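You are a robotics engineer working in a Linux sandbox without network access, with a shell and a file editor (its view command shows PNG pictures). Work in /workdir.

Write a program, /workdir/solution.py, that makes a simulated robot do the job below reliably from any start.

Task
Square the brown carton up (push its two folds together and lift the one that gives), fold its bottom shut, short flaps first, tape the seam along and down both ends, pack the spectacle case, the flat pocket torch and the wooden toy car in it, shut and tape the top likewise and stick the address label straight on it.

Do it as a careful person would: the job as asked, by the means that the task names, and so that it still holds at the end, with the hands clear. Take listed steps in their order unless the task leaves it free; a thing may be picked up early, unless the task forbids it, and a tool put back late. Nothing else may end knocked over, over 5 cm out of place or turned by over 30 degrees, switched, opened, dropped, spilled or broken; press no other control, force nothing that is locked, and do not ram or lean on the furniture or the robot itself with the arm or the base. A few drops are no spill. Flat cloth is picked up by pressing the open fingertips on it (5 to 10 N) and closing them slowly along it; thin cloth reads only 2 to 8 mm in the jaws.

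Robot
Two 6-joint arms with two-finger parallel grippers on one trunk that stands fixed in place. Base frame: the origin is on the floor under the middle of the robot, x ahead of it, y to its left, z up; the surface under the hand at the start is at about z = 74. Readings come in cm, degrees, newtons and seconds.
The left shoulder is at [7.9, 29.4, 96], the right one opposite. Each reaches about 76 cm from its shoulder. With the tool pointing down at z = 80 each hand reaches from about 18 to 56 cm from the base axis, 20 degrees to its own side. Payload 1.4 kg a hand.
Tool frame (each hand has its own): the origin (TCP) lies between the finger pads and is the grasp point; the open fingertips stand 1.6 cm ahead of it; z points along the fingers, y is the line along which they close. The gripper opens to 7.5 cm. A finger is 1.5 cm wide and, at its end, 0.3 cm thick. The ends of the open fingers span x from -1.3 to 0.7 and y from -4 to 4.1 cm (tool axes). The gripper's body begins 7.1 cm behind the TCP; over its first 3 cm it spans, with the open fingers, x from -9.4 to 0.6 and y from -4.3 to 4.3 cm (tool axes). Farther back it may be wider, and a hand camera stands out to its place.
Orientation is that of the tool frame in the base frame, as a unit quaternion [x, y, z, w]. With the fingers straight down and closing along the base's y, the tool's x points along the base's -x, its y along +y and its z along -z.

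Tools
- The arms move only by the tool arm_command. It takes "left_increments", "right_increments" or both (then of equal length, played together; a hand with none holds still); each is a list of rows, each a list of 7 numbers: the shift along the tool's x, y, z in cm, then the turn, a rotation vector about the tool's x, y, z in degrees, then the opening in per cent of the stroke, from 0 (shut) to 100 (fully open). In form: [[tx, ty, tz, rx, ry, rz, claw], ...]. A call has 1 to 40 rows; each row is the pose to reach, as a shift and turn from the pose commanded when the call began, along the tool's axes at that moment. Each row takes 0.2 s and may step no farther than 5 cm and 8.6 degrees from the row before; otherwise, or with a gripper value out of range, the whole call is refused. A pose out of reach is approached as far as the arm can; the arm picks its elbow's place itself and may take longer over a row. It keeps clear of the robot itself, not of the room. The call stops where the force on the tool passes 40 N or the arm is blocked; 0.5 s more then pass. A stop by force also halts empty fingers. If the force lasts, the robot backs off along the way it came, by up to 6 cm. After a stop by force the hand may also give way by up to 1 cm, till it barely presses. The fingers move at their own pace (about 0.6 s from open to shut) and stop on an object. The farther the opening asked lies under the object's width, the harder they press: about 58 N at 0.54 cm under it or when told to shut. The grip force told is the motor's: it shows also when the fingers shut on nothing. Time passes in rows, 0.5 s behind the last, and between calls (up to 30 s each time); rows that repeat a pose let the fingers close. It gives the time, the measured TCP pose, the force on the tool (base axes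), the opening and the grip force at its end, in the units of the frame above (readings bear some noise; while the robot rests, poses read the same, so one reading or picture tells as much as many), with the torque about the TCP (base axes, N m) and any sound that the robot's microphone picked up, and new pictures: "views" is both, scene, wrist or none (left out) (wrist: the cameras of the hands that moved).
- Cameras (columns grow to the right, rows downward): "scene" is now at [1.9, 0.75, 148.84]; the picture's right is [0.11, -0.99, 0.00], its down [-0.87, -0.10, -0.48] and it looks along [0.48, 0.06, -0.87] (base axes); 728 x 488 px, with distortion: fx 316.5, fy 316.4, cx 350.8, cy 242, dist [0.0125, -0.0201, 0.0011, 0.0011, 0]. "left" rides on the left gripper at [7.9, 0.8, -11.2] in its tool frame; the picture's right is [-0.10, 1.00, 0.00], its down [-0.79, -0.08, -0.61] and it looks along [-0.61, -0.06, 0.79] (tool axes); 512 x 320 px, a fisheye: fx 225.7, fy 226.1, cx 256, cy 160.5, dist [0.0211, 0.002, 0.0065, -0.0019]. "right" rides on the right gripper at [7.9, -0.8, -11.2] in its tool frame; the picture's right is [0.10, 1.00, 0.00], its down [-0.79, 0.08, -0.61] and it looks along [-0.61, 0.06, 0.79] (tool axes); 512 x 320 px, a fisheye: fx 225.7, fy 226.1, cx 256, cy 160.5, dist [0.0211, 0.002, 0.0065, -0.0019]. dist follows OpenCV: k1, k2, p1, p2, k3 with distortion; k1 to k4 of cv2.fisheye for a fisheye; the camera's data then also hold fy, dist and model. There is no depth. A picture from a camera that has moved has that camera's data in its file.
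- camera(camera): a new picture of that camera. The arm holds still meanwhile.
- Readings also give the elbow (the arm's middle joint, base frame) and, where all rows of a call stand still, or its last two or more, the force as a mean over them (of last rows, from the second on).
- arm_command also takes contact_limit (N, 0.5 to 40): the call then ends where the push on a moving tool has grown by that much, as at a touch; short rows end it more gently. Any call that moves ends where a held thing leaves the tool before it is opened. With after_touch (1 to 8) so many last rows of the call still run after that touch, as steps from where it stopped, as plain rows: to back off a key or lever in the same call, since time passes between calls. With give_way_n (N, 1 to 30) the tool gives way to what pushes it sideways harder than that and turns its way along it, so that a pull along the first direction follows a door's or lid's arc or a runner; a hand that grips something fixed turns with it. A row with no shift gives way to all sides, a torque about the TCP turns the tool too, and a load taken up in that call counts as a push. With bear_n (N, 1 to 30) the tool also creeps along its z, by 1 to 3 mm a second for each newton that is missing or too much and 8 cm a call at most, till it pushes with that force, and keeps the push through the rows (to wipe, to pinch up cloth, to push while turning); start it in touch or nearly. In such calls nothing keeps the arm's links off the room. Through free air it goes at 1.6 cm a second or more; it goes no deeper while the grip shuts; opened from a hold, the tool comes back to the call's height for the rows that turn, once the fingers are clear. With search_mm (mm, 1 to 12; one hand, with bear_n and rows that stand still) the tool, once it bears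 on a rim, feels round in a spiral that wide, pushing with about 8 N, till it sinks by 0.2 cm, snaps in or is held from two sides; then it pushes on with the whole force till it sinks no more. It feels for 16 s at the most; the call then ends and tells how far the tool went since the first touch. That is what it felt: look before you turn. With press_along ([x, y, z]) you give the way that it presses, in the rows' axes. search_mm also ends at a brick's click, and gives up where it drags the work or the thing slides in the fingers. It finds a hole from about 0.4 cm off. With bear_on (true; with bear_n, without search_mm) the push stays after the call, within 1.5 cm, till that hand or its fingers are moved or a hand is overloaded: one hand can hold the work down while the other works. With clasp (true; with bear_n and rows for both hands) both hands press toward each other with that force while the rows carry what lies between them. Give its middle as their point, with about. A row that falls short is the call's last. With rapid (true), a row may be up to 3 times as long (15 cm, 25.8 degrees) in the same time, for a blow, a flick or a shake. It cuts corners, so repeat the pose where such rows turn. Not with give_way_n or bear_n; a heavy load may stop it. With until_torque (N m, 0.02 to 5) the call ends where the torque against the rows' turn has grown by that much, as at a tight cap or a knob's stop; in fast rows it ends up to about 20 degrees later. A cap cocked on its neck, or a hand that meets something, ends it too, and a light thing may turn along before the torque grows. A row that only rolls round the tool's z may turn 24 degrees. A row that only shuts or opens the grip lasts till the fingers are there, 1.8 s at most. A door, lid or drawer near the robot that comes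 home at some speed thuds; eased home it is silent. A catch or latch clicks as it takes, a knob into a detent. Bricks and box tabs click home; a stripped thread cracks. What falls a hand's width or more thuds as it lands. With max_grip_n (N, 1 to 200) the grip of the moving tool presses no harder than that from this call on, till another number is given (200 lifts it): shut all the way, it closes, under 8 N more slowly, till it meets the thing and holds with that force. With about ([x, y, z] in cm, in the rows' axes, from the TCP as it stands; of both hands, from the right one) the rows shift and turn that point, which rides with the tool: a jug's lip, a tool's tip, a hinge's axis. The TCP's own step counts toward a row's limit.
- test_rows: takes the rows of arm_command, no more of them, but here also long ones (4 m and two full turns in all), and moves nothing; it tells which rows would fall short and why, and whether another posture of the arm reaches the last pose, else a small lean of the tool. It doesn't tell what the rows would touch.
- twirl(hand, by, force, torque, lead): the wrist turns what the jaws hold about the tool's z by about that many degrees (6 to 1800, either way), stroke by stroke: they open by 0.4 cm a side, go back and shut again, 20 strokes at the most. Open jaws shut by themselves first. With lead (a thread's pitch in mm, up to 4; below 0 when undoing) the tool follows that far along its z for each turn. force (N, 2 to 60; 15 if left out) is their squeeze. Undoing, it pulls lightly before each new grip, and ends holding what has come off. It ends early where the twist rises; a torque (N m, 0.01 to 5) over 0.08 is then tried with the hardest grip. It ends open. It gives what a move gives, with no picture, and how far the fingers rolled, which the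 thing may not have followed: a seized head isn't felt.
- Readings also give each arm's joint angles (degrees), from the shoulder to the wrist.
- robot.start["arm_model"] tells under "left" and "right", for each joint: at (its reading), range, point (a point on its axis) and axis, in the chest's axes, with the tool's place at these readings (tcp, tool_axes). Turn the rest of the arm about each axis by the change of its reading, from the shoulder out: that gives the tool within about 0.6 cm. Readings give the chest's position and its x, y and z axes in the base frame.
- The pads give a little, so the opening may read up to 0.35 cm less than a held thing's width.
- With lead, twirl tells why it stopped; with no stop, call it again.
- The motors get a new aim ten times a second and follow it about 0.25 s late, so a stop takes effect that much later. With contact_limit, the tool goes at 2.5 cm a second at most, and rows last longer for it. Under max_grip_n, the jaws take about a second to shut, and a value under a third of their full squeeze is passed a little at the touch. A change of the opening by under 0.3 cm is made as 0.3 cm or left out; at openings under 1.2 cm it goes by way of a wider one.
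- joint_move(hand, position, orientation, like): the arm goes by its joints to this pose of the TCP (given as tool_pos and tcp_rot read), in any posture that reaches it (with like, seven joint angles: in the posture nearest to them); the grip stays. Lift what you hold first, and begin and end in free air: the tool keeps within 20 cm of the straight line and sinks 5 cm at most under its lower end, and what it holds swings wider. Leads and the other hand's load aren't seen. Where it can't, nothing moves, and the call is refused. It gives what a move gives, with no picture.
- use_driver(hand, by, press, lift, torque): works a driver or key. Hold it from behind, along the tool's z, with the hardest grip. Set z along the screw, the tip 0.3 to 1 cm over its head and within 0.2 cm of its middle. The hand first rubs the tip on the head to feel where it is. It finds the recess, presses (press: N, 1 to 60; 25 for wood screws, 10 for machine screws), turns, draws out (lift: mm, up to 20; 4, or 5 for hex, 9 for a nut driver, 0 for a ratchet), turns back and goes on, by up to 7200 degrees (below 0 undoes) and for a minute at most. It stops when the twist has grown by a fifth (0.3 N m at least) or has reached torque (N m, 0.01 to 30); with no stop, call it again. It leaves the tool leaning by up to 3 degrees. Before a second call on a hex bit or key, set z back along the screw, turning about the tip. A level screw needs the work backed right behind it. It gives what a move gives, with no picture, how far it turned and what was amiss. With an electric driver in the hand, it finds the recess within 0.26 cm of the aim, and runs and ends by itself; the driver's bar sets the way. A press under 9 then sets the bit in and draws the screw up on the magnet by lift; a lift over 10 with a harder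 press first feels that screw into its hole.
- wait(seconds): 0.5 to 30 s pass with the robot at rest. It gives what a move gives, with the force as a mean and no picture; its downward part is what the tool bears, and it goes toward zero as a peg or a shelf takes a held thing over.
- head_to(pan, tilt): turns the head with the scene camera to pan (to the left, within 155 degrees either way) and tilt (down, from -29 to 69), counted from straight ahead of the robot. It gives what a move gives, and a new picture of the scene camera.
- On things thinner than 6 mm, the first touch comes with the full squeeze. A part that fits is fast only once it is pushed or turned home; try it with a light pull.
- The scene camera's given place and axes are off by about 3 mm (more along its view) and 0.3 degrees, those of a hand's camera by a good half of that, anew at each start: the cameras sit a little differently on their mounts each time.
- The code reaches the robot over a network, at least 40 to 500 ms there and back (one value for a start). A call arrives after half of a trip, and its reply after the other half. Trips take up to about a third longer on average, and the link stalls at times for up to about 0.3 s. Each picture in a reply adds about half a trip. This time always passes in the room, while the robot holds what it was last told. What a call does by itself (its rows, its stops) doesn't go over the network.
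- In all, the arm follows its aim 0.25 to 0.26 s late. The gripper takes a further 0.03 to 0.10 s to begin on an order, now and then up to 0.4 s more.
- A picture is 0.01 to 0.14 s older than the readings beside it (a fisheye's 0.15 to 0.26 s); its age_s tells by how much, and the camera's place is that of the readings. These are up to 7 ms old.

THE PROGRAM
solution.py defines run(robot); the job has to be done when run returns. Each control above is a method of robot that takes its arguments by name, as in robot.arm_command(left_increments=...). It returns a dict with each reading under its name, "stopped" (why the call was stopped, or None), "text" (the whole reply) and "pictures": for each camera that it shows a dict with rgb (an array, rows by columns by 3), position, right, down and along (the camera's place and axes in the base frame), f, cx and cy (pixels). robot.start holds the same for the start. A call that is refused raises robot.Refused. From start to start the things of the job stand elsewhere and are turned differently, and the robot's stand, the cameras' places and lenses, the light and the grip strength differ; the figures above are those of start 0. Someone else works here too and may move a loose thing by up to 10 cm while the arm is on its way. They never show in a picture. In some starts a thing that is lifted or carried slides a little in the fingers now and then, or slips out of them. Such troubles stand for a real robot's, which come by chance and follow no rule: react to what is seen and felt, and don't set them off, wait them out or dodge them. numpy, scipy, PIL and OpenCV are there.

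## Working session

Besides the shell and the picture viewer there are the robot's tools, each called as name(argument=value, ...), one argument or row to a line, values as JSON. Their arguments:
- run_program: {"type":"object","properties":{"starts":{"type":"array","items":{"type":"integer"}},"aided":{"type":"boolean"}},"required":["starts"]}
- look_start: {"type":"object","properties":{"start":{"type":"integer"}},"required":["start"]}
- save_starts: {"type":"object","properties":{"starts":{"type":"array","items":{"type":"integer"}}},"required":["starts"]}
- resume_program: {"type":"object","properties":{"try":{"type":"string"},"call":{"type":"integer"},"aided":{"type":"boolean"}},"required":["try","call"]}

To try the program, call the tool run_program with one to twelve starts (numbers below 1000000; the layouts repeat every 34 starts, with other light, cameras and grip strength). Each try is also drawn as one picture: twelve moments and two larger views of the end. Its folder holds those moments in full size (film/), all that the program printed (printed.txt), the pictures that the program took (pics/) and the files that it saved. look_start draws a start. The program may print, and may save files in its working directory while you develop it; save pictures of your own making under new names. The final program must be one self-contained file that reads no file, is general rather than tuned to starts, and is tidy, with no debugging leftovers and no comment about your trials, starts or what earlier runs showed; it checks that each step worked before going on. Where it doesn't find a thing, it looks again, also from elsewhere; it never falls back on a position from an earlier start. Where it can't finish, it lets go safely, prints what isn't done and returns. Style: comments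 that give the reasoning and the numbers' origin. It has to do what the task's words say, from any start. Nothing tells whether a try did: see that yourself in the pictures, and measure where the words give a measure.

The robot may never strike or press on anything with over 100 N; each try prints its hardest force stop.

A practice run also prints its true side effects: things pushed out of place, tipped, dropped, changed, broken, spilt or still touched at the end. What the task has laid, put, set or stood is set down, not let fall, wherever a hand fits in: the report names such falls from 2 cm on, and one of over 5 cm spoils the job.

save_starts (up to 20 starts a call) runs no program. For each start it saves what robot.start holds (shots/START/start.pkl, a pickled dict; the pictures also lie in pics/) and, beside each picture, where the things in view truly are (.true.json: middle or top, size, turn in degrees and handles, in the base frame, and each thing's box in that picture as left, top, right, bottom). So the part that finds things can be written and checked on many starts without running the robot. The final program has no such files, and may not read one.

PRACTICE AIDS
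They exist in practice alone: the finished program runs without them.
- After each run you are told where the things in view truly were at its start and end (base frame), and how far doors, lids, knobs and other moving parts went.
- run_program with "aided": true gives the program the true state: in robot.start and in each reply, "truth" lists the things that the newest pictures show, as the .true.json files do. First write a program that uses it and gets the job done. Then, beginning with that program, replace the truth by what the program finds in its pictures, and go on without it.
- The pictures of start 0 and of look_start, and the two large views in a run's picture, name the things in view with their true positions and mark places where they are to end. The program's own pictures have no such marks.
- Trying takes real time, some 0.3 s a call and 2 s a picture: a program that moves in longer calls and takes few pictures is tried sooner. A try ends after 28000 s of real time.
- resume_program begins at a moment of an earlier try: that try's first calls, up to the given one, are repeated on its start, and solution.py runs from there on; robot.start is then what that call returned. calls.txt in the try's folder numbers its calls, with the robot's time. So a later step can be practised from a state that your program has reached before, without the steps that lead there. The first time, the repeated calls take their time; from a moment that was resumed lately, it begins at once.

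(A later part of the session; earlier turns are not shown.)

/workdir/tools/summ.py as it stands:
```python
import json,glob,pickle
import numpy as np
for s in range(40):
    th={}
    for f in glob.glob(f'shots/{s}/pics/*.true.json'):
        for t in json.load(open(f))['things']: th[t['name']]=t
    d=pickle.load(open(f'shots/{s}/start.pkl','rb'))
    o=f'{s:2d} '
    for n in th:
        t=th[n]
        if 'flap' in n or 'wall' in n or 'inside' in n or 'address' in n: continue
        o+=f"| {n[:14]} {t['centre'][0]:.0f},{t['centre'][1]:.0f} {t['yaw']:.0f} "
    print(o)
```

View /workdir/view/m.png

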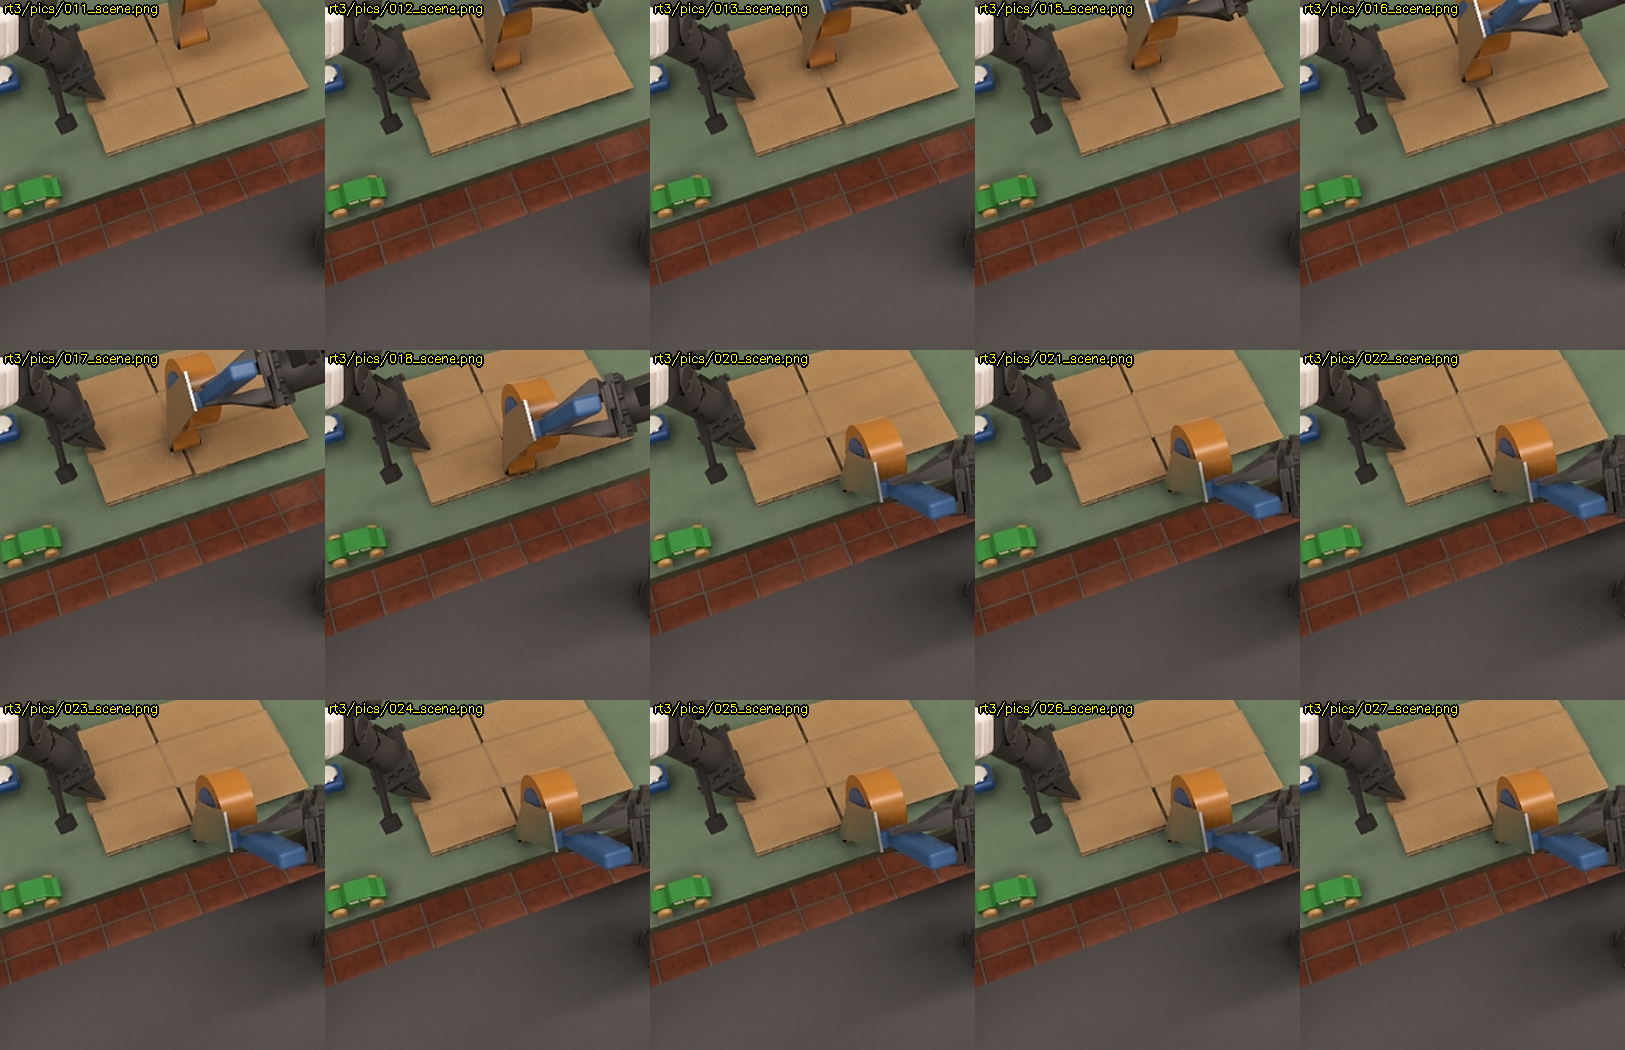

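```bash
cd /workdir; ls; ls src tools view | head -100
```

```text
last
pics
py
runs
shots
solution.py
src
start0
tools
view
src:
base0.py
dev.py
e1.py
e2.py
e3.py
e4.py
e5.py
e6.py
geo.py

tools:
common.py
mont.py
summ.py

view:
m.png
m2.png
```

```bash
cd /workdir; cat src/geo.py src/dev.py; cat src/e5.py src/e6.py
```

```text
import numpy as np
import cv2
from scipy.spatial.transform import Rotation as Rot

X, Y, Z = np.eye(3)
HANDS = ("left", "right")


def vec(*v):
    return np.array(v, float)


def unit(v):
    v = np.asarray(v, float)
    return v / np.linalg.norm(v)


def rot(axis, deg):
    """Rotation matrix about an axis."""
    x, y, z = unit(axis)
    k = np.array([[0, -z, y], [z, 0, -x], [-y, x, 0]])
    a = np.radians(deg)
    return np.eye(3) + np.sin(a) * k + (1 - np.cos(a)) * k @ k


def rotvec(R):
    return Rot.from_matrix(R).as_rotvec(degrees=True)


def from_rotvec(v):
    return Rot.from_rotvec(np.array(v, float), degrees=True).as_matrix()


def frame(z, y=None, x=None):
    """Axes (as columns) from the z axis and a hint for y or x."""
    z = unit(z)
    if y is not None:
        y = unit(y - z * np.dot(y, z))
        return np.column_stack([np.cross(y, z), y, z])
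    x = unit(x - z * np.dot(x, z))
    return np.column_stack([x, np.cross(z, x), z])


def heading(deg):
    return vec(np.cos(np.radians(deg)), np.sin(np.radians(deg)), 0)


def bearing(v):
    return np.degrees(np.arctan2(v[1], v[0]))


def wrap(deg, period=360):
    return (deg + period / 2) % period - period / 2


def pose(p, R=np.eye(3)):
    T = np.eye(4)
    T[:3, :3], T[:3, 3] = R, p
    return T


def inv(T):
    return pose(-T[:3, :3].T @ T[:3, 3], T[:3, :3].T)


def apply(T, pts):
    return np.asarray(pts, float) @ T[:3, :3].T + T[:3, 3]


def shifted(T, d):
    return pose(T[:3, 3] + d, T[:3, :3])


def turned(T, axis, deg, about):
    """The pose T after a turn about an axis through a point."""
    R = rot(axis, deg)
    return pose(about + R @ (T[:3, 3] - about), R @ T[:3, :3])


def gap(A, B):
    """Distance (cm) and angle (degrees) between two poses."""
    c = (np.trace(A[:3, :3].T @ B[:3, :3]) - 1) / 2
    return np.linalg.norm(A[:3, 3] - B[:3, 3]), np.degrees(np.arccos(np.clip(c, -1, 1)))


def blend(A, B, t):
    turn = from_rotvec(rotvec(A[:3, :3].T @ B[:3, :3]) * t)
    return pose(A[:3, 3] * (1 - t) + B[:3, 3] * t, A[:3, :3] @ turn)


DOWN = frame(-Z, y=Y)

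# ---------------------------------------------------------------- kinematics
# Link lengths from arm_model. The angles here are the same for both arms: yaw, shoulder,
# elbow, wrist pitch, wrist yaw, roll; all zero is upper arm upright and tool straight ahead.
BASE = {"left": vec(6, 30, 96), "right": vec(6, -30, 96)}
UPPER, FORE, WRIST, TOOL = vec(0, 0, 26.4), vec(24.5, 0, 6), vec(7.4, 0, 0), vec(16.63, 0, -4.4)
TOOL_AXES = frame(X, y=Y)
Q_LO, Q_HI = vec(-148, -88, -88, -88, -88, -118), vec(148, 118, 85, 88, 88, 118)


def angles_of(hand, reading):
    a, side = reading, (1 if hand == "right" else -1)
    return vec(side * a[0], a[1], a[3] - 90, a[4], -side * (a[5] - 90), side * a[6])


def chain(hand, q):
    """Tool pose and the places of shoulder, elbow, wrist pitch and wrist yaw joints."""
    R = rot(Z, q[0])
    pts = [BASE[hand] + R @ vec(2, 0, 0)]
    for a, link in zip(q[1:4], (UPPER, FORE, WRIST)):
        R = R @ rot(Y, a)
        pts.append(pts[-1] + R @ link)
    R = R @ rot(Z, q[4]) @ rot(X, q[5])
    return pose(pts[-1] + R @ TOOL, R @ TOOL_AXES), np.array(pts)


def solve(hand, T):
    """Joint angles (elbow up) for a tool pose, and the room in degrees to the nearest limit."""
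    R = T[:3, :3] @ TOOL_AXES.T
    w = T[:3, 3] - R @ TOOL - BASE[hand]
    yaw = bearing(w)
    M = rot(Z, -yaw) @ R
    pitch = np.degrees(np.arctan2(-M[2, 0], M[0, 0]))
    swing = np.degrees(np.arcsin(np.clip(M[1, 0], -1, 1)))
    roll = np.degrees(np.arctan2(-M[1, 2], M[1, 1]))
    r = np.hypot(w[0], w[1]) - 2 - WRIST[0] * np.cos(np.radians(pitch))
    h = w[2] + WRIST[0] * np.sin(np.radians(pitch))
    a, b, d = UPPER[2], np.linalg.norm(FORE), np.hypot(r, h)
    bend = np.degrees(np.arccos(np.clip((d * d - a * a - b * b) / (2 * a * b), -1, 1)))
    lead = np.degrees(np.arccos(np.clip((d * d + a * a - b * b) / (2 * a * d), -1, 1)))
    shoulder = np.degrees(np.arctan2(r, h)) - lead
    elbow = bend - np.degrees(np.arctan2(FORE[0], FORE[2]))
    q = vec(yaw, shoulder, elbow, wrap(pitch - shoulder - elbow), swing, roll)
    # A nearly straight elbow counts as a limit too: 1 cm of reach is worth 5 degrees.
    return q, min((q - Q_LO).min(), (Q_HI - q).min(), 5 * (a + b - 0.3 - d))


# ---------------------------------------------------------------- cameras
class View:
    """One picture with its camera model."""

    def __init__(self, pic):
        self.rgb = np.ascontiguousarray(pic["rgb"])
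        self.T = pose(pic["position"], np.column_stack([pic["right"], pic["down"], pic["along"]]))
        u, _, vt = np.linalg.svd(self.T[:3, :3])
        self.T[:3, :3] = u @ vt
        self.K = np.array([[pic["f"], 0, pic["cx"]], [0, pic.get("fy", pic["f"]), pic["cy"]], [0, 0, 1.0]])
        self.dist = np.array(pic.get("dist", np.zeros(5)), float)
        self.fisheye = pic.get("model") == "fisheye"

    def project(self, pts):
        c = apply(inv(self.T), pts)
        x, y, z = c[..., 0], c[..., 1], c[..., 2]
        k = self.dist
        if self.fisheye:
            r = np.hypot(x, y) + 1e-9
            t = np.arctan2(r, z)
            s = t * (1 + k[0] * t**2 + k[1] * t**4 + k[2] * t**6 + k[3] * t**8) / r
            u, v = x * s, y * s
        else:
            z = np.maximum(z, 1e-3)
            x, y = np.clip(x / z, -1.6, 1.6), np.clip(y / z, -1.6, 1.6)
            r2 = x * x + y * y
            s = 1 + k[0] * r2 + k[1] * r2**2 + k[4] * r2**3
            u = x * s + 2 * k[2] * x * y + k[3] * (r2 + 2 * x * x)
            v = y * s + k[2] * (r2 + 2 * y * y) + 2 * k[3] * x * y
        return np.stack([u * self.K[0, 0] + self.K[0, 2], v * self.K[1, 1] + self.K[1, 2]], -1)

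    def rays(self, px):
        px = np.asarray(px, float).reshape(-1, 1, 2)
        if self.fisheye:
            n = (px[:, 0] - self.K[:2, 2]) / np.diag(self.K)[:2]
            s = np.linalg.norm(n, axis=1) + 1e-9
            t, k = s.copy(), self.dist
            for _ in range(6):
                t = s / (1 + k[0] * t**2 + k[1] * t**4 + k[2] * t**6 + k[3] * t**8)
            d = np.column_stack([n * (np.sin(t) / s)[:, None], np.cos(t)])
        else:
            n = cv2.undistortPoints(px, self.K, self.dist)[:, 0]
            d = np.column_stack([n, np.ones(len(n))])
            d /= np.linalg.norm(d, axis=1)[:, None]
        return d @ self.T[:3, :3].T

    def on_plane(self, px, point, normal=Z):
        d, o = self.rays(px), self.T[:3, 3]
        return o + d * (np.dot(point - o, normal) / (d @ normal))[:, None]

    def warp(self, origin, du, dv, size, image=None):
        """Square-on picture of a plane: pixel (i, j) shows origin + i * du + j * dv."""
        i, j = np.meshgrid(np.arange(size[0]), np.arange(size[1]))
        px = self.project(origin + i[..., None] * du + j[..., None] * dv).astype(np.float32)
        return cv2.remap(self.rgb if image is None else image, px[..., 0], px[..., 1], cv2.INTER_LINEAR)


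def jacobian(hand, q):
    """Rows: TCP shift (cm) and turn (rad) for a radian of each joint."""
    T, pts = chain(hand, q)
    R = rot(Z, q[0])
    side = R @ Y
    axes = [Z, side, side, side, R @ rot(Y, q[1] + q[2] + q[3]) @ Z, T[:3, 2]]
    points = [BASE[hand], *pts, pts[3]]
    return np.array([[*np.cross(a, T[:3, 3] - p), *a] for a, p in zip(axes, points)]).T


# Stiffness of the joints (N m / rad), fitted to the lag and the force read while pressing.
STIFFNESS = vec(300, 280, 200, 15, 14, 10.3)


def loaded(hand, T, force, at):
    """The command under which the soft arm stands at T while it exerts a force at a point."""
    q = solve(hand, T)[0]
    J = jacobian(hand, q)
    torque = (J[:3].T @ force + J[3:].T @ np.cross(at - T[:3, 3], force)) / 100
    return chain(hand, q + np.degrees(torque / STIFFNESS))[0]

import pickle, json, time, os, sys
np.set_printoptions(precision=2, suppress=True, linewidth=170)
def spline(T0, way, step, turn):
    out=[]
    for T in way:
        d,a=gap(T0,T); n=max(1,int(np.ceil(max(d/step,a/turn)-1e-6)))
        out+=[blend(T0,T,i/n) for i in range(1,n+1)]; T0=T
    return out
class Bot:
    def __init__(s,robot):
        s.r=robot; s.last=robot.start; s.n=0; s.log=[]; s.truth={}; s.views={}
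        s.take(robot.start)
        s.cmd={h:s.at(h) for h in HANDS}
        s.claw={h:(100. if s.last[h+'_finger_force']<3 and s.last[h+'_grip_width']>7.2 else (0. if s.last[h+'_finger_force']>3 else s.last[h+'_grip_width']/.075)) for h in HANDS}
    def take(s,r):
        if 'left_tool_pos' in r: s.last=r
        if r.get('truth') and (r.get('pictures') or {}).get('scene') is not None: s.truth={k:v for k,v in s.truth.items() if 'now' not in v}
        for t in r.get('truth') or []: s.truth[t['name'].replace('brown carton ','')]=t
        for k,p in (r.get('pictures') or {}).items(): s.views[k]=View(p)
        s.log.append({k:v for k,v in r.items() if k!='pictures'})
        return r
    def call(s,name,**k):
        s.n+=1
        return s.take(getattr(s.r,name)(**k))
    def save(s): pickle.dump(s.log,open('log.pkl','wb'))
    def at(s,h): return pose(s.last[h+'_tool_pos'],Rot.from_quat(s.last[h+'_tcp_rot']).as_matrix())
    def q(s,h): return angles_of(h,s.last[h+'_joint angles'])
    def F(s,h): return np.array(s.last[h+'_ft_force'])
    def play(s,paths,claws={},**k):
        n=max(len(p) for p in paths.values())
        for h in paths:
            paths[h]=list(paths[h])+[paths[h][-1]]*(n-len(paths[h]))
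            m=min(solve(h,T)[1] for T in paths[h])
            if m<0.5: print('  !! margin',h,round(m,1),solve(h,min(paths[h],key=lambda T:solve(h,T)[1]))[0])
        s.claw.update(claws)
        for i in range(0,n,40):
            a={}
            for h in paths:
                I=inv(s.cmd[h]); a[h+'_increments']=[[*map(float,(I@T)[:3,3]),*map(float,rotvec((I@T)[:3,:3])),float(s.claw[h])] for T in paths[h][i:i+40]]
            kk=dict(k)
            if i+40<n: kk.pop('views',None)
            r=s.call('arm_command',**a,**kk)
            notes=[l for l in r['text'].split('\n') if not any(l.startswith(w) for w in('t:','left_','right_','chest','head pan','left joints allow','right joints allow'))]
            for h in paths:
                s.cmd[h]=paths[h][i:i+40][-1]; M=s.at(h); s.log[-1][h+'_cmd']=s.cmd[h]
                print(f"#{s.n} t{r['t']:.0f} {h[0]} at",M[:3,3],'err',M[:3,3]-s.cmd[h][:3,3],rotvec(M[:3,:3]@s.cmd[h][:3,:3].T).round(1),'F',s.F(h),'w',r[h+'_grip_width'],r[h+'_finger_force'],(r['stopped'] or '')[:90],' | '.join(notes)[:120])
                if r['stopped'] or 'out of reach' in r['text'] or 'bear_n' in k or 'give_way_n' in k: s.cmd[h]=M
            if r['stopped']: break
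        return r
    def go(s,h,*way,claw=None,step=3,turn=7,hold=0,**k):
        p=spline(s.cmd[h],way or [s.cmd[h]],step,turn); p+=[p[-1]]*hold
        return s.play({h:p},{} if claw is None else {h:claw},**k)
    def go2(s,L,R,step=3,turn=7,hold=0,claws={},**k):
        P={'left':[],'right':[]}; c=dict(s.cmd)
        for l,r in zip(L,R):
            n=max(len(spline(c['left'],[l],step,turn)),len(spline(c['right'],[r],step,turn)))
            for h,T in(('left',l),('right',r)):
                P[h]+=[blend(c[h],T,i/n) for i in range(1,n+1)]; c[h]=T
        for h in P: P[h]+=[P[h][-1]]*hold
        return s.play(P,claws,**k)
    def jpath(s,h,T,step=4,turn=8):
        q0=solve(h,s.cmd[h])[0]; q1=solve(h,T)[0]
        n=2
        while True:
            p=[chain(h,q0+(q1-q0)*i/n)[0] for i in range(n+1)]; p[0]=s.cmd[h]; p[-1]=T
            if all(gap(a,b)[0]<step and gap(a,b)[1]<turn for a,b in zip(p,p[1:])) or n>120: return p[1:]
            n+=1
    def jgo(s,h,T,claw=None,**k):
        return s.play({h:s.jpath(h,T)},{} if claw is None else {h:claw},**k)
    def cam(s,c='scene'):
        s.call('camera',camera=c); return s.views[c]
    def head(s,pan,tilt):
        s.call('head_to',pan=pan,tilt=tilt); return s.views['scene']
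    def state(s,tag=''):
        t=s.truth; c=t.get('brown carton',{})
        g=lambda k:t[k]['now'] if k in t else None
        print('   TRUTH',tag,c.get('centre'),c.get('yaw'),c.get('tilt'),'walls',[g(k+' wall') for k in('left','back','right')],'bot',[g(k+' bottom flap') for k in('left','right','front','back')],'top',[g(k+' top flap') for k in('left','right','front','back')])
CAM={'left':pose([7.9,.8,-11.2],frame(vec(-.61,-.06,.79),x=vec(-.1,1,0))),'right':pose([7.9,-.8,-11.2],frame(vec(-.61,.06,.79),x=vec(.1,1,0)))}
def look_pose(h,target,eye):
    best=None
    for r in range(0,360,10):
        z=unit(target-eye); C=pose(eye,frame(z,x=np.cross(z,vec(.01,.02,1)))@rot(Z,r))
        T=C@inv(CAM[h]); q,m=solve(h,T)
        sc=min(m,15)-abs(q[5])*.02-max(0,80-T[2,3])*5
        if best is None or sc>best[0]: best=(sc,T,m)
    return best[1],best[2]
def look_at(h,target,eye,up=22,pref=None):
    best=None
    for r in range(0,360,10):
        z=unit(target-eye); C=pose(eye,frame(z,x=np.cross(z,vec(.01,.02,1)))@rot(Z,r)@rot(X,-up))
        T=C@inv(CAM[h]); q,m=solve(h,T)
        sc=min(m,15)-abs(q[5])*.02-max(0,80-T[2,3])*5
        if pref is not None: sc+=pref(T)
        if best is None or sc>best[0]: best=(sc,T,m)
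    return best[1],best[2]
TIP=vec(-.3,0,1.6)
def tip(p,R): return pose(p-R@TIP,R)
def cs(a): return np.cos(np.radians(a))
def sn(a): return np.sin(np.radians(a))
def quiet_end():
    print(' '*2600)
def settle(b,targets,n=2,tol=.06):
    for _ in range(n):
        e={h:T[:3,3]-b.at(h)[:3,3] for h,T in targets.items()}
        if max(abs(v[2]) for v in e.values())<tol: break
        b.play({h:[shifted(b.cmd[h],e[h][2]*Z)] for h in e})
def gun_pose(p,n,t,th):
    u=n*cs(th)+t*sn(th); v=n*sn(th)-t*cs(th)
    return pose(p,np.column_stack([u,v,np.cross(u,v)]))
def gun_true(g):
    u=heading(g['yaw']); v=np.cross(Z,u)
    return pose(vec(*g['centre'])+14.15*u-5*v,np.column_stack([u,v,Z]))
def grip_on_gun(beta,u=-20.,w=-.5): return pose([u,3.2,w],frame(vec(sn(beta),0,-cs(beta)),y=Y))
def run(robot):
    b=Bot(robot)
    b.head(-10,55)
    b.jgo('left',pose([40,20,95],DOWN),claw=0)
    b.jgo('right',pose([40,-40,95],DOWN),claw=0)
    tl=30; hl,hr=.25,.9
    b.cam(); b.state()
    c=vec(*b.truth['brown carton']['centre']); r=heading(b.truth['brown carton']['yaw']); a=np.cross(Z,r); c[2]=74
    lf=c-11*r; rf=c+27*r
    RL=frame(-Z*cs(tl)+r*sn(tl),x=-a); RR=frame(-Z*cs(tl)-r*sn(tl),x=-a)
    b.go2([tip(lf-1.5*r+5*Z,RL)],[tip(rf+2*r+5*Z,RR)])
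    b.go2([tip(lf-1.5*r+.1*Z,RL)],[tip(rf+2*r-.7*Z,RR)],step=1,hold=2)
    zl=apply(b.at('left'),TIP)[2]+hl; zr=apply(b.at('right'),TIP)[2]+hr
    pl=lf+(zl-74)*Z; pr=rf+(zr-74)*Z
    b.go2([tip(pl-1.2*r,RL)],[tip(pr+1.2*r,RR)],step=1)
    settle(b,{'left':tip(pl,RL),'right':tip(pr,RR)})
    pl=pl+(b.cmd['left'][2,3]-tip(pl,RL)[2,3])*Z; pr=pr+(b.cmd['right'][2,3]-tip(pr,RR)[2,3])*Z
    b.go2([tip(pl,RL)],[tip(pr,RR)],step=.5)
    for ph,F in [(2,8),(2,24),(4,24),(7,20),(12,14),(20,10),(35,7),(50,5),(70,4),(90,4),(100,4)]:
        p=pr+16*(r*(cs(ph)-cs(2))+Z*(sn(ph)-sn(2))); d=unit(p-pl)
        b.go2([loaded('left',tip(pl,RL),F*r*cs(ph/2),pl)],[loaded('right',tip(p,RR),-F*d,p)],step=1,views='both' if ph>30 else 'scene'); b.state((ph,F))
        print('   tips',apply(b.at('left'),TIP)-pl,apply(b.at('right'),TIP)-p,b.F('left'),b.F('right'))
        if b.last['stopped']: break
    b.go('right',shifted(b.cmd['right'],8*r+4*Z),step=1,views='scene'); b.state('(off')
    b.call('wait',seconds=5); b.cam(); b.state('(5s')
    b.save(); quiet_end()
def run(robot):
    b=Bot(robot)
    b.head(-40,55)
    b.jgo('right',chain('right',vec(0,10,0,65,0,0))[0],claw=100,views='both')
    g=b.truth['blue tape gun']; print(g); G=gun_true(g); H=grip_on_gun(35,u=-20,w=-.7)
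    T=G@H; print(solve('right',T))
    b.jgo('right',T@pose([0,0,-12]))
    b.go('right',T,step=2,views='wrist')
    b.go('right',claw=0,hold=5,views='both')
    b.go('right',shifted(T,18*Z),step=1.5,views='both'); print(b.truth['blue tape gun'])
    RL=frame(-Z*cs(30)-Y*sn(30),x=-X)
    b.jgo('left',tip(vec(45,-9,80),RL),claw=0)
    b.go('left',tip(vec(45,-9,74.3),RL),step=1)
    b.head(-20,66)
    t=-X; y=-24
    def gp(x,z,th): return gun_pose(vec(x,y,z),-Z,t,th)@H
    b.jgo('right',gp(47,85,-20),turn=4,views='both') if False else b.play({'right':b.jpath('right',gp(47,85,-20),2,4)},views='both')
    print(b.truth['blue tape gun'])
    b.go('right',gp(47,77,-20),step=1,hold=2,views='scene')
    b.go('right',gp(47,75.6,-20),step=.5,hold=2,views='scene'); b.cam('left')
    for x in (45,42,38,33):
        b.go('right',gp(x,75.4,-20),step=.7,hold=2,views='scene'); print(b.last['right_wrist_torque'],b.truth['blue tape gun']['centre'],b.truth['blue tape gun']['tilt'])
    b.cam('left')
    b.go('right',gp(28,75,-50),step=.7,turn=3,hold=2,views='scene')
    for z,th in ((73,-55),(70,-55),(69,-45),(69,-35),(68,-30)):
        b.go('right',gp(26.5,z,th),step=.7,turn=3,hold=2,views='scene'); print(b.last['right_wrist_torque'],b.truth['blue tape gun']['centre'],b.truth['blue tape gun']['tilt'])
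    b.go('right',gp(22,72,-30),step=.7,hold=2,views='scene')
    b.go('right',gp(22,85,-30),step=1,hold=2,views='scene'); b.cam('left')
    b.save(); quiet_end()
```

View /workdir/start0/pics/000_scene.png

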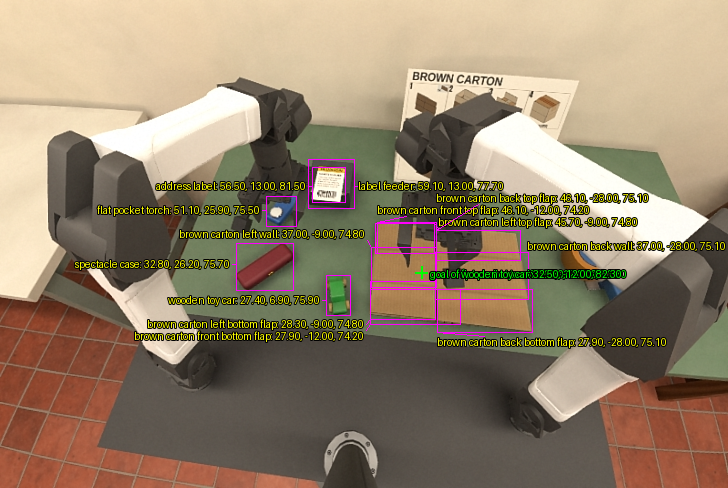

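```bash
cd /workdir; ls runs; d=$(./last); echo $d; cat $d/calls.txt | cut -c1-150 | head -50; ls $d $d/pics | head -80; cat shots/0/pics/*scene*.true.json 2>/dev/null | head -c 5000; cat tools/common.py tools/mont.py
```

```text
002_start1
004_start1
005_start33
006_start33
007_start0
008_start0
009_start0
010_start0
011_start0
012_start0
013_start3
/workdir/runs/013_start3
1 1.6 s head_to
2 3.1 s arm_command
3 6.0 s arm_command
4 7.8 s arm_command
5 10.1 s arm_command
6 13.2 s arm_command
7 17.7 s arm_command
8 19.5 s arm_command
9 20.8 s head_to
10 27.9 s arm_command
11 30.6 s arm_command
12 32.2 s arm_command
13 32.4 s camera
14 34.0 s arm_command
15 36.1 s arm_command
16 38.4 s arm_command
17 41.0 s arm_command
18 41.3 s camera
19 44.8 s arm_command
20 45.6 s arm_command
21 46.5 s arm_command
22 47.3 s arm_command
23 48.2 s arm_command
24 49.0 s arm_command
25 49.9 s arm_command
26 50.8 s arm_command
27 50.9 s camera
/workdir/runs/013_start3:
calls.txt
film
film.png
log.pkl
pics
printed.txt
solution.py

/workdir/runs/013_start3/pics:
000_left.json
000_left.png
000_right.json
000_right.png
000_scene.json
000_scene.png
001_scene.json
001_scene.png
002_right.json
002_right.png
002_scene.json
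002_scene.png
004_right.json
004_right.png
005_right.json
005_right.png
005_scene.json
005_scene.png
006_right.json
006_right.png
006_scene.json
006_scene.png
010_scene.json
010_scene.png
011_right.json
011_right.png
011_scene.json
011_scene.png
012_scene.json
012_scene.png
013_scene.json
013_scene.png
014_left.json
014_left.png
015_scene.json
015_scene.png
016_scene.json
016_scene.png
017_scene.json
017_scene.png
018_scene.json
018_scene.png
019_left.json
019_left.png
020_scene.json
020_scene.png
021_scene.json
021_scene.png
022_scene.json
022_scene.png
023_scene.json
023_scene.png
024_scene.json
024_scene.png
025_scene.json
025_scene.png
026_scene.json
026_scene.png
027_scene.json
027_scene.png
028_left.json
028_left.png
{"time_s": 0.0, "things": [{"name": "brown carton", "centre": [37.0, -12.0, 74.2], "size": [22.0, 10.1, 0.4], "yaw": -90.0, "tilt": 0, "foot_top_z": [74.0, 74.3]}, {"name": "spectacle case", "centre": [32.8, 26.2, 75.7], "size": [14.8, 5.2, 3.4], "yaw": -44.0, "tilt": 0, "foot_top_z": [74.0, 77.4], "box": [236, 243, 293, 290]}, {"name": "brown carton inside", "top": [32.5, -12.0, 82.3], "size": [20.8, 14.8], "yaw": -90.0}, {"name": "flat pocket torch", "centre": [51.1, 25.9, 75.5], "size": [10.0, 5.0, 3.0], "yaw": 157.0, "tilt": 0, "foot_top_z": [74.0, 77.0], "box": [266, 196, 296, 226]}, {"name": "wooden toy car", "centre": [27.4, 6.9, 75.9], "size": [9.6, 4.9, 3.8], "yaw": -165.0, "tilt": 0, "foot_top_z": [74.0, 77.8], "box": [326, 275, 350, 315]}, {"name": "address label", "centre": [56.5, 13.0, 81.5], "size": [7.6, 11.4, 0.0], "yaw": -90.0, "tilt": 0, "foot_top_z": [81.4, 81.6], "box": [312, 167, 345, 202]}, {"name": "brown carton left bottom flap", "centre": [28.3, -9.0, 74.8], "handles": [[25.0, -11.6, 74.9]], "moves": "turns", "axis": [0.0, -1.0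, 0.03], "pivot": [32.3, -9.0, 74.8], "now": 0.0, "shut_open": [90.0, 0.0], "box": [370, 281, 435, 319]}, {"name": "brown carton front bottom flap", "centre": [27.9, -12.0, 74.2], "handles": [[24.6, -8.4, 74.2]], "moves": "turns", "axis": [0.0, 1.0, 0.0], "pivot": [31.9, -12.0, 74.2], "now": 0.0, "shut_open": [90.0, 0.0], "box": [370, 289, 460, 324]}, {"name": "brown carton left wall", "centre": [37.0, -9.0, 74.8], "moves": "turns", "axis": [-1.0, 0.0, 0.0], "pivot": [37.0, -17.0, 74.9], "now": 2.0, "shut_open": [90.0, 0.0], "box": [371, 247, 436, 287]}, {"name": "brown carton back bottom flap", "centre": [27.9, -28.0, 75.1], "handles": [[24.6, -31.6, 75.1]], "moves": "turns", "axis": [0.0, -1.0, 0.0], "pivot": [31.9, -28.0, 75.1], "now": 0.0, "shut_open": [90.0, 0.0], "box": [437, 289, 532, 332]}, {"name": "label feeder", "centre": [59.1, 13.0, 77.7], "size": [12.0, 11.8, 7.5], "yaw": -90.0, "tilt": 0, "foot_top_z": [74.0, 81.5], "box": [308, 159, 354, 208]}, {"name": "brown carton left top flap", "centre": [45.7, -9.0, 74.8], "handles": [[49.0, -9.0, 74.8]], "moves": "turns", "axis": [0.0, 1.0, -0.03], "pivot": [41.7, -9.0, 74.8], "now": 0.0, "shut_open": [90.0, 0.0], "box": [375, 223, 434, 253]}, {"name": "brown carton back wall", "centre": [37.0, -28.0, 75.1], "moves": "turns", "axis": [-1.0, 0.0, 0.0], "pivot": [37.0, -39.0, 74.9], "now": 178.0, "shut_open": [90.0, 0.0], "box": [435, 252, 528, 299]}, {"name": "brown carton front top flap", "centre": [46.1, -12.0, 74.2], "handles": [[49.4, -12.0, 74.2]], "moves": "turns", "axis": [0.0, -1.0, 0.0], "pivot": [42.1, -12.0, 74.2], "now": 0.0, "shut_open": [90.0, 0.0], "box": [377, 222, 436, 253]}, {"name": "brown carton back top flap", "centre": [46.1, -28.0, 75.1], "handles": [[49.4, -28.0, 75.1]], "moves": "turns", "axis":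 [0.0, 1.0, 0.0], "pivot": [42.1, -28.0, 75.1], "now": 0.0, "shut_open": [90.0, 0.0], "box": [436, 230, 520, 260]}]}import sys,json,glob,pickle
sys.path.insert(0,'/workdir/tools')
exec(open('/workdir/src/geo.py').read())
from mont import mont
np.set_printoptions(precision=2,suppress=True,linewidth=170)
def load(f):
    d=json.load(open(f[:-4]+'.json')); d['rgb']=cv2.imread(f)[...,::-1]; return View(d)
def grid(im,o,ppc,every=2):
    im=im.copy()
    for k in range(-60,60,every):
        x=int(round((k-o[0])*ppc)); y=int(round((o[1]-k)*ppc))
        if 0<=x<im.shape[1]: cv2.line(im,(x,0),(x,8),(255,255,0),1); cv2.putText(im,str(k),(x-6,20),0,.35,(255,255,0),1)
        if 0<=y<im.shape[0]: cv2.line(im,(0,y),(8,y),(255,255,0),1); cv2.putText(im,str(k),(10,y+4),0,.35,(255,255,0),1)
    for i in range(-60,60,every):
        for j in range(-60,60,every):
            cv2.circle(im,(int(round((i-o[0])*ppc)),int(round((o[1]-j)*ppc))),1,(255,255,0),-1)
    return im
import sys,cv2,numpy as np
def mont(files,out,cols=3,scale=1.0,crop=None,labels=None):
    ims=[]
    for i,f in enumerate(files):
        im=cv2.imread(f) if isinstance(f,str) else f
        if crop: im=im[crop[1]:crop[3],crop[0]:crop[2]]
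        im=cv2.resize(im,None,fx=scale,fy=scale,interpolation=cv2.INTER_AREA if scale<1 else cv2.INTER_CUBIC)
        lab=labels[i] if labels else (f[-22:] if isinstance(f,str) else str(i))
        im=im.copy()
        cv2.putText(im,lab,(3,12),0,0.4,(0,0,0),3);cv2.putText(im,lab,(3,12),0,0.4,(0,255,255),1)
        ims.append(im)
    h=max(i.shape[0] for i in ims);w=max(i.shape[1] for i in ims)
    rows=(len(ims)+cols-1)//cols
    M=np.zeros((rows*h,cols*w,3),np.uint8)
    for i,im in enumerate(ims):
        M[(i//cols)*h:(i//cols)*h+im.shape[0],(i%cols)*w:(i%cols)*w+im.shape[1]]=im
    cv2.imwrite(out,M)
if __name__=='__main__':
    import argparse
    p=argparse.ArgumentParser();p.add_argument('out');p.add_argument('files',nargs='+');p.add_argument('-c',type=int,default=3);p.add_argument('-s',type=float,default=1);p.add_argument('--crop',type=int,nargs=4)
    a=p.parse_args();mont(a.files,a.out,a.c,a.s,a.crop)
```

```bash
cd /workdir; d=runs/013_start3/pics; ./py tools/mont.py view/m.png $d/002_right.png $d/004_right.png $d/014_left.png $d/019_left.png $d/011_right.png $d/028_left.png -c 2 -s 1.3; ./py tools/summ.py | head -40
```

```text
 0 | brown carton 37,-12 -90 | spectacle case 33,26 -44 | flat pocket to 51,26 157 | wooden toy car 27,7 -165 | label feeder 59,13 -90 
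 1 | brown carton 50,-10 -83 | spectacle case 57,24 -165 | flat pocket to 47,11 -27 | wooden toy car 32,3 -92 | label feeder 69,9 -64 | blue tape gun 46,-55 24 
 2 | spectacle case 51,20 174 | flat pocket to 39,2 166 | wooden toy car 28,9 -93 | label feeder 55,5 -94 | blue tape gun 42,-53 12 
 3 | brown carton 47,-17 -90 | spectacle case 42,19 -20 | flat pocket to 54,9 -91 | wooden toy car 31,7 86 
 4 | brown carton 38,-21 -88 | spectacle case 51,26 169 | flat pocket to 45,6 157 | wooden toy car 28,3 78 | blue tape gun 44,-55 24 
 5 | brown carton 52,-17 -87 | spectacle case 55,6 -89 | flat pocket to 75,-3 169 | wooden toy car 42,3 164 
 6 | brown carton 36,-18 -95 | spectacle case 40,21 163 | flat pocket to 40,9 -33 | wooden toy car 29,5 79 | label feeder 61,-6 -94 
 7 | brown carton 47,-14 -60 | spectacle case 51,24 -100 | flat pocket to 49,7 129 | wooden toy car 40,26 18 
 8 | brown carton 52,-17 -90 | spectacle case 46,25 23 | flat pocket to 55,-2 -163 | wooden toy car 50,13 -11 
 9 | brown carton 35,-10 -88 | spectacle case 28,28 161 | flat pocket to 48,21 55 | wooden toy car 35,13 -26 | label feeder 62,12 -82 
10 | brown carton 53,-20 -112 | spectacle case 47,33 -164 | flat pocket to 56,18 -25 | wooden toy car 51,1 16 
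11 | brown carton 53,-19 -109 | spectacle case 58,24 -140 | flat pocket to 57,3 -132 | wooden toy car 42,4 -7 
12 | brown carton 34,-13 -73 | spectacle case 32,22 146 | flat pocket to 47,6 14 | wooden toy car 46,18 98 | carton leaflet 64,-30 -89 
13 | brown carton 52,-23 -87 | spectacle case 40,17 -148 | flat pocket to 54,-3 120 | wooden toy car 39,3 25 | label feeder 69,3 -90 
14 | brown carton 50,-13 -97 | spectacle case 51,36 123 | flat pocket to 54,11 149 | wooden toy car 42,20 -150 
15 | brown carton 41,-23 -110 | spectacle case 40,19 -177 | flat pocket to 44,1 -75 | wooden toy car 33,2 -12 
16 | brown carton 55,-23 -103 | spectacle case 54,18 -160 | flat pocket to 60,0 -79 | wooden toy car 47,-2 -172 
17 | brown carton 39,-14 -73 | spectacle case 38,26 -132 | flat pocket to 45,8 57 | wooden toy car 31,5 -76 | label feeder 56,24 -127 | blue tape gun 43,-53 10 
18 | spectacle case 55,18 170 | flat pocket to 51,6 97 | wooden toy car 38,16 63 
19 | brown carton 42,-10 -64 | spectacle case 47,40 26 | flat pocket to 45,9 -173 | wooden toy car 47,21 9 | label feeder 66,17 -112 
20 | brown carton 47,-11 -68 | spectacle case 44,33 171 | flat pocket to 54,11 144 | wooden toy car 40,12 93 
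21 | spectacle case 28,23 -72 | flat pocket to 41,9 -150 | wooden toy car 40,27 -158 | label feeder 59,20 -95 
22 | brown carton 35,-27 -87 | spectacle case 49,11 88 | flat pocket to 44,-4 -33 | wooden toy car 30,5 115 | label feeder 63,-10 -64 
23 | brown carton 40,-28 -85 | spectacle case 59,22 -54 | flat pocket to 47,-4 73 | wooden toy car 51,9 -3 
24 | brown carton 52,-17 -90 | spectacle case 56,24 -130 | flat pocket to 56,1 -152 | wooden toy car 38,13 51 
25 | brown carton 32,-30 -73 | spectacle case 38,12 -37 | flat pocket to 44,-4 131 | wooden toy car 32,-7 -13 | carton leaflet 68,-37 -107 
26 | brown carton 45,-24 -75 | spectacle case 56,12 -25 | flat pocket to 50,-3 -111 | wooden toy car 38,-2 149 
27 | brown carton 46,-16 -84 | spectacle case 42,20 -117 | flat pocket to 47,4 -55 | wooden toy car 63,19 -47 
28 | brown carton 36,-9 -83 | spectacle case 39,27 -150 | flat pocket to 53,23 75 | wooden toy car 35,11 -112 | label feeder 54,8 -79 
29 | brown carton 42,-16 -70 | spectacle case 45,27 -104 | flat pocket to 43,5 172 | wooden toy car 31,10 170 
30 | brown carton 37,-23 -97 | spectacle case 37,24 76 | flat pocket to 44,6 52 | wooden toy car 25,6 -63 | blue tape gun 40,-62 10 
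31 | brown carton 39,-13 -83 | spectacle case 28,12 70 | flat pocket to 41,9 -23 | wooden toy car 27,30 135 | label feeder 56,14 -109 
32 | brown carton 52,-23 -88 | spectacle case 48,3 -125 | flat pocket to 71,-21 137 | wooden toy car 36,-2 99 
33 | brown carton 34,-20 -84 | spectacle case 33,27 -47 | flat pocket to 35,7 -49 | wooden toy car 46,1 109 | carton leaflet 71,-21 -95 | blue tape gun 44,-55 -8 
34 | brown carton 37,-12 -90 | spectacle case 33,26 -44 | flat pocket to 51,26 157 | wooden toy car 27,7 -165 | label feeder 59,13 -90 
35 | brown carton 50,-10 -83 | spectacle case 57,24 -165 | flat pocket to 47,11 -27 | wooden toy car 32,3 -92 
36 | spectacle case 51,20 174 | flat pocket to 39,2 166 | wooden toy car 28,9 -93 | label feeder 55,5 -94 | blue tape gun 42,-53 12 
37 | brown carton 47,-17 -90 | spectacle case 42,19 -20 | flat pocket to 54,9 -91 | wooden toy car 31,7 86 | label feeder 69,8 -90 
38 | brown carton 38,-21 -88 | spectacle case 51,26 169 | flat pocket to 45,6 157 | wooden toy car 28,3 78 | label feeder 61,5 -118 
39 | spectacle case 55,6 -89 | flat pocket to 75,-3 169 | wooden toy car 42,3 164 
```

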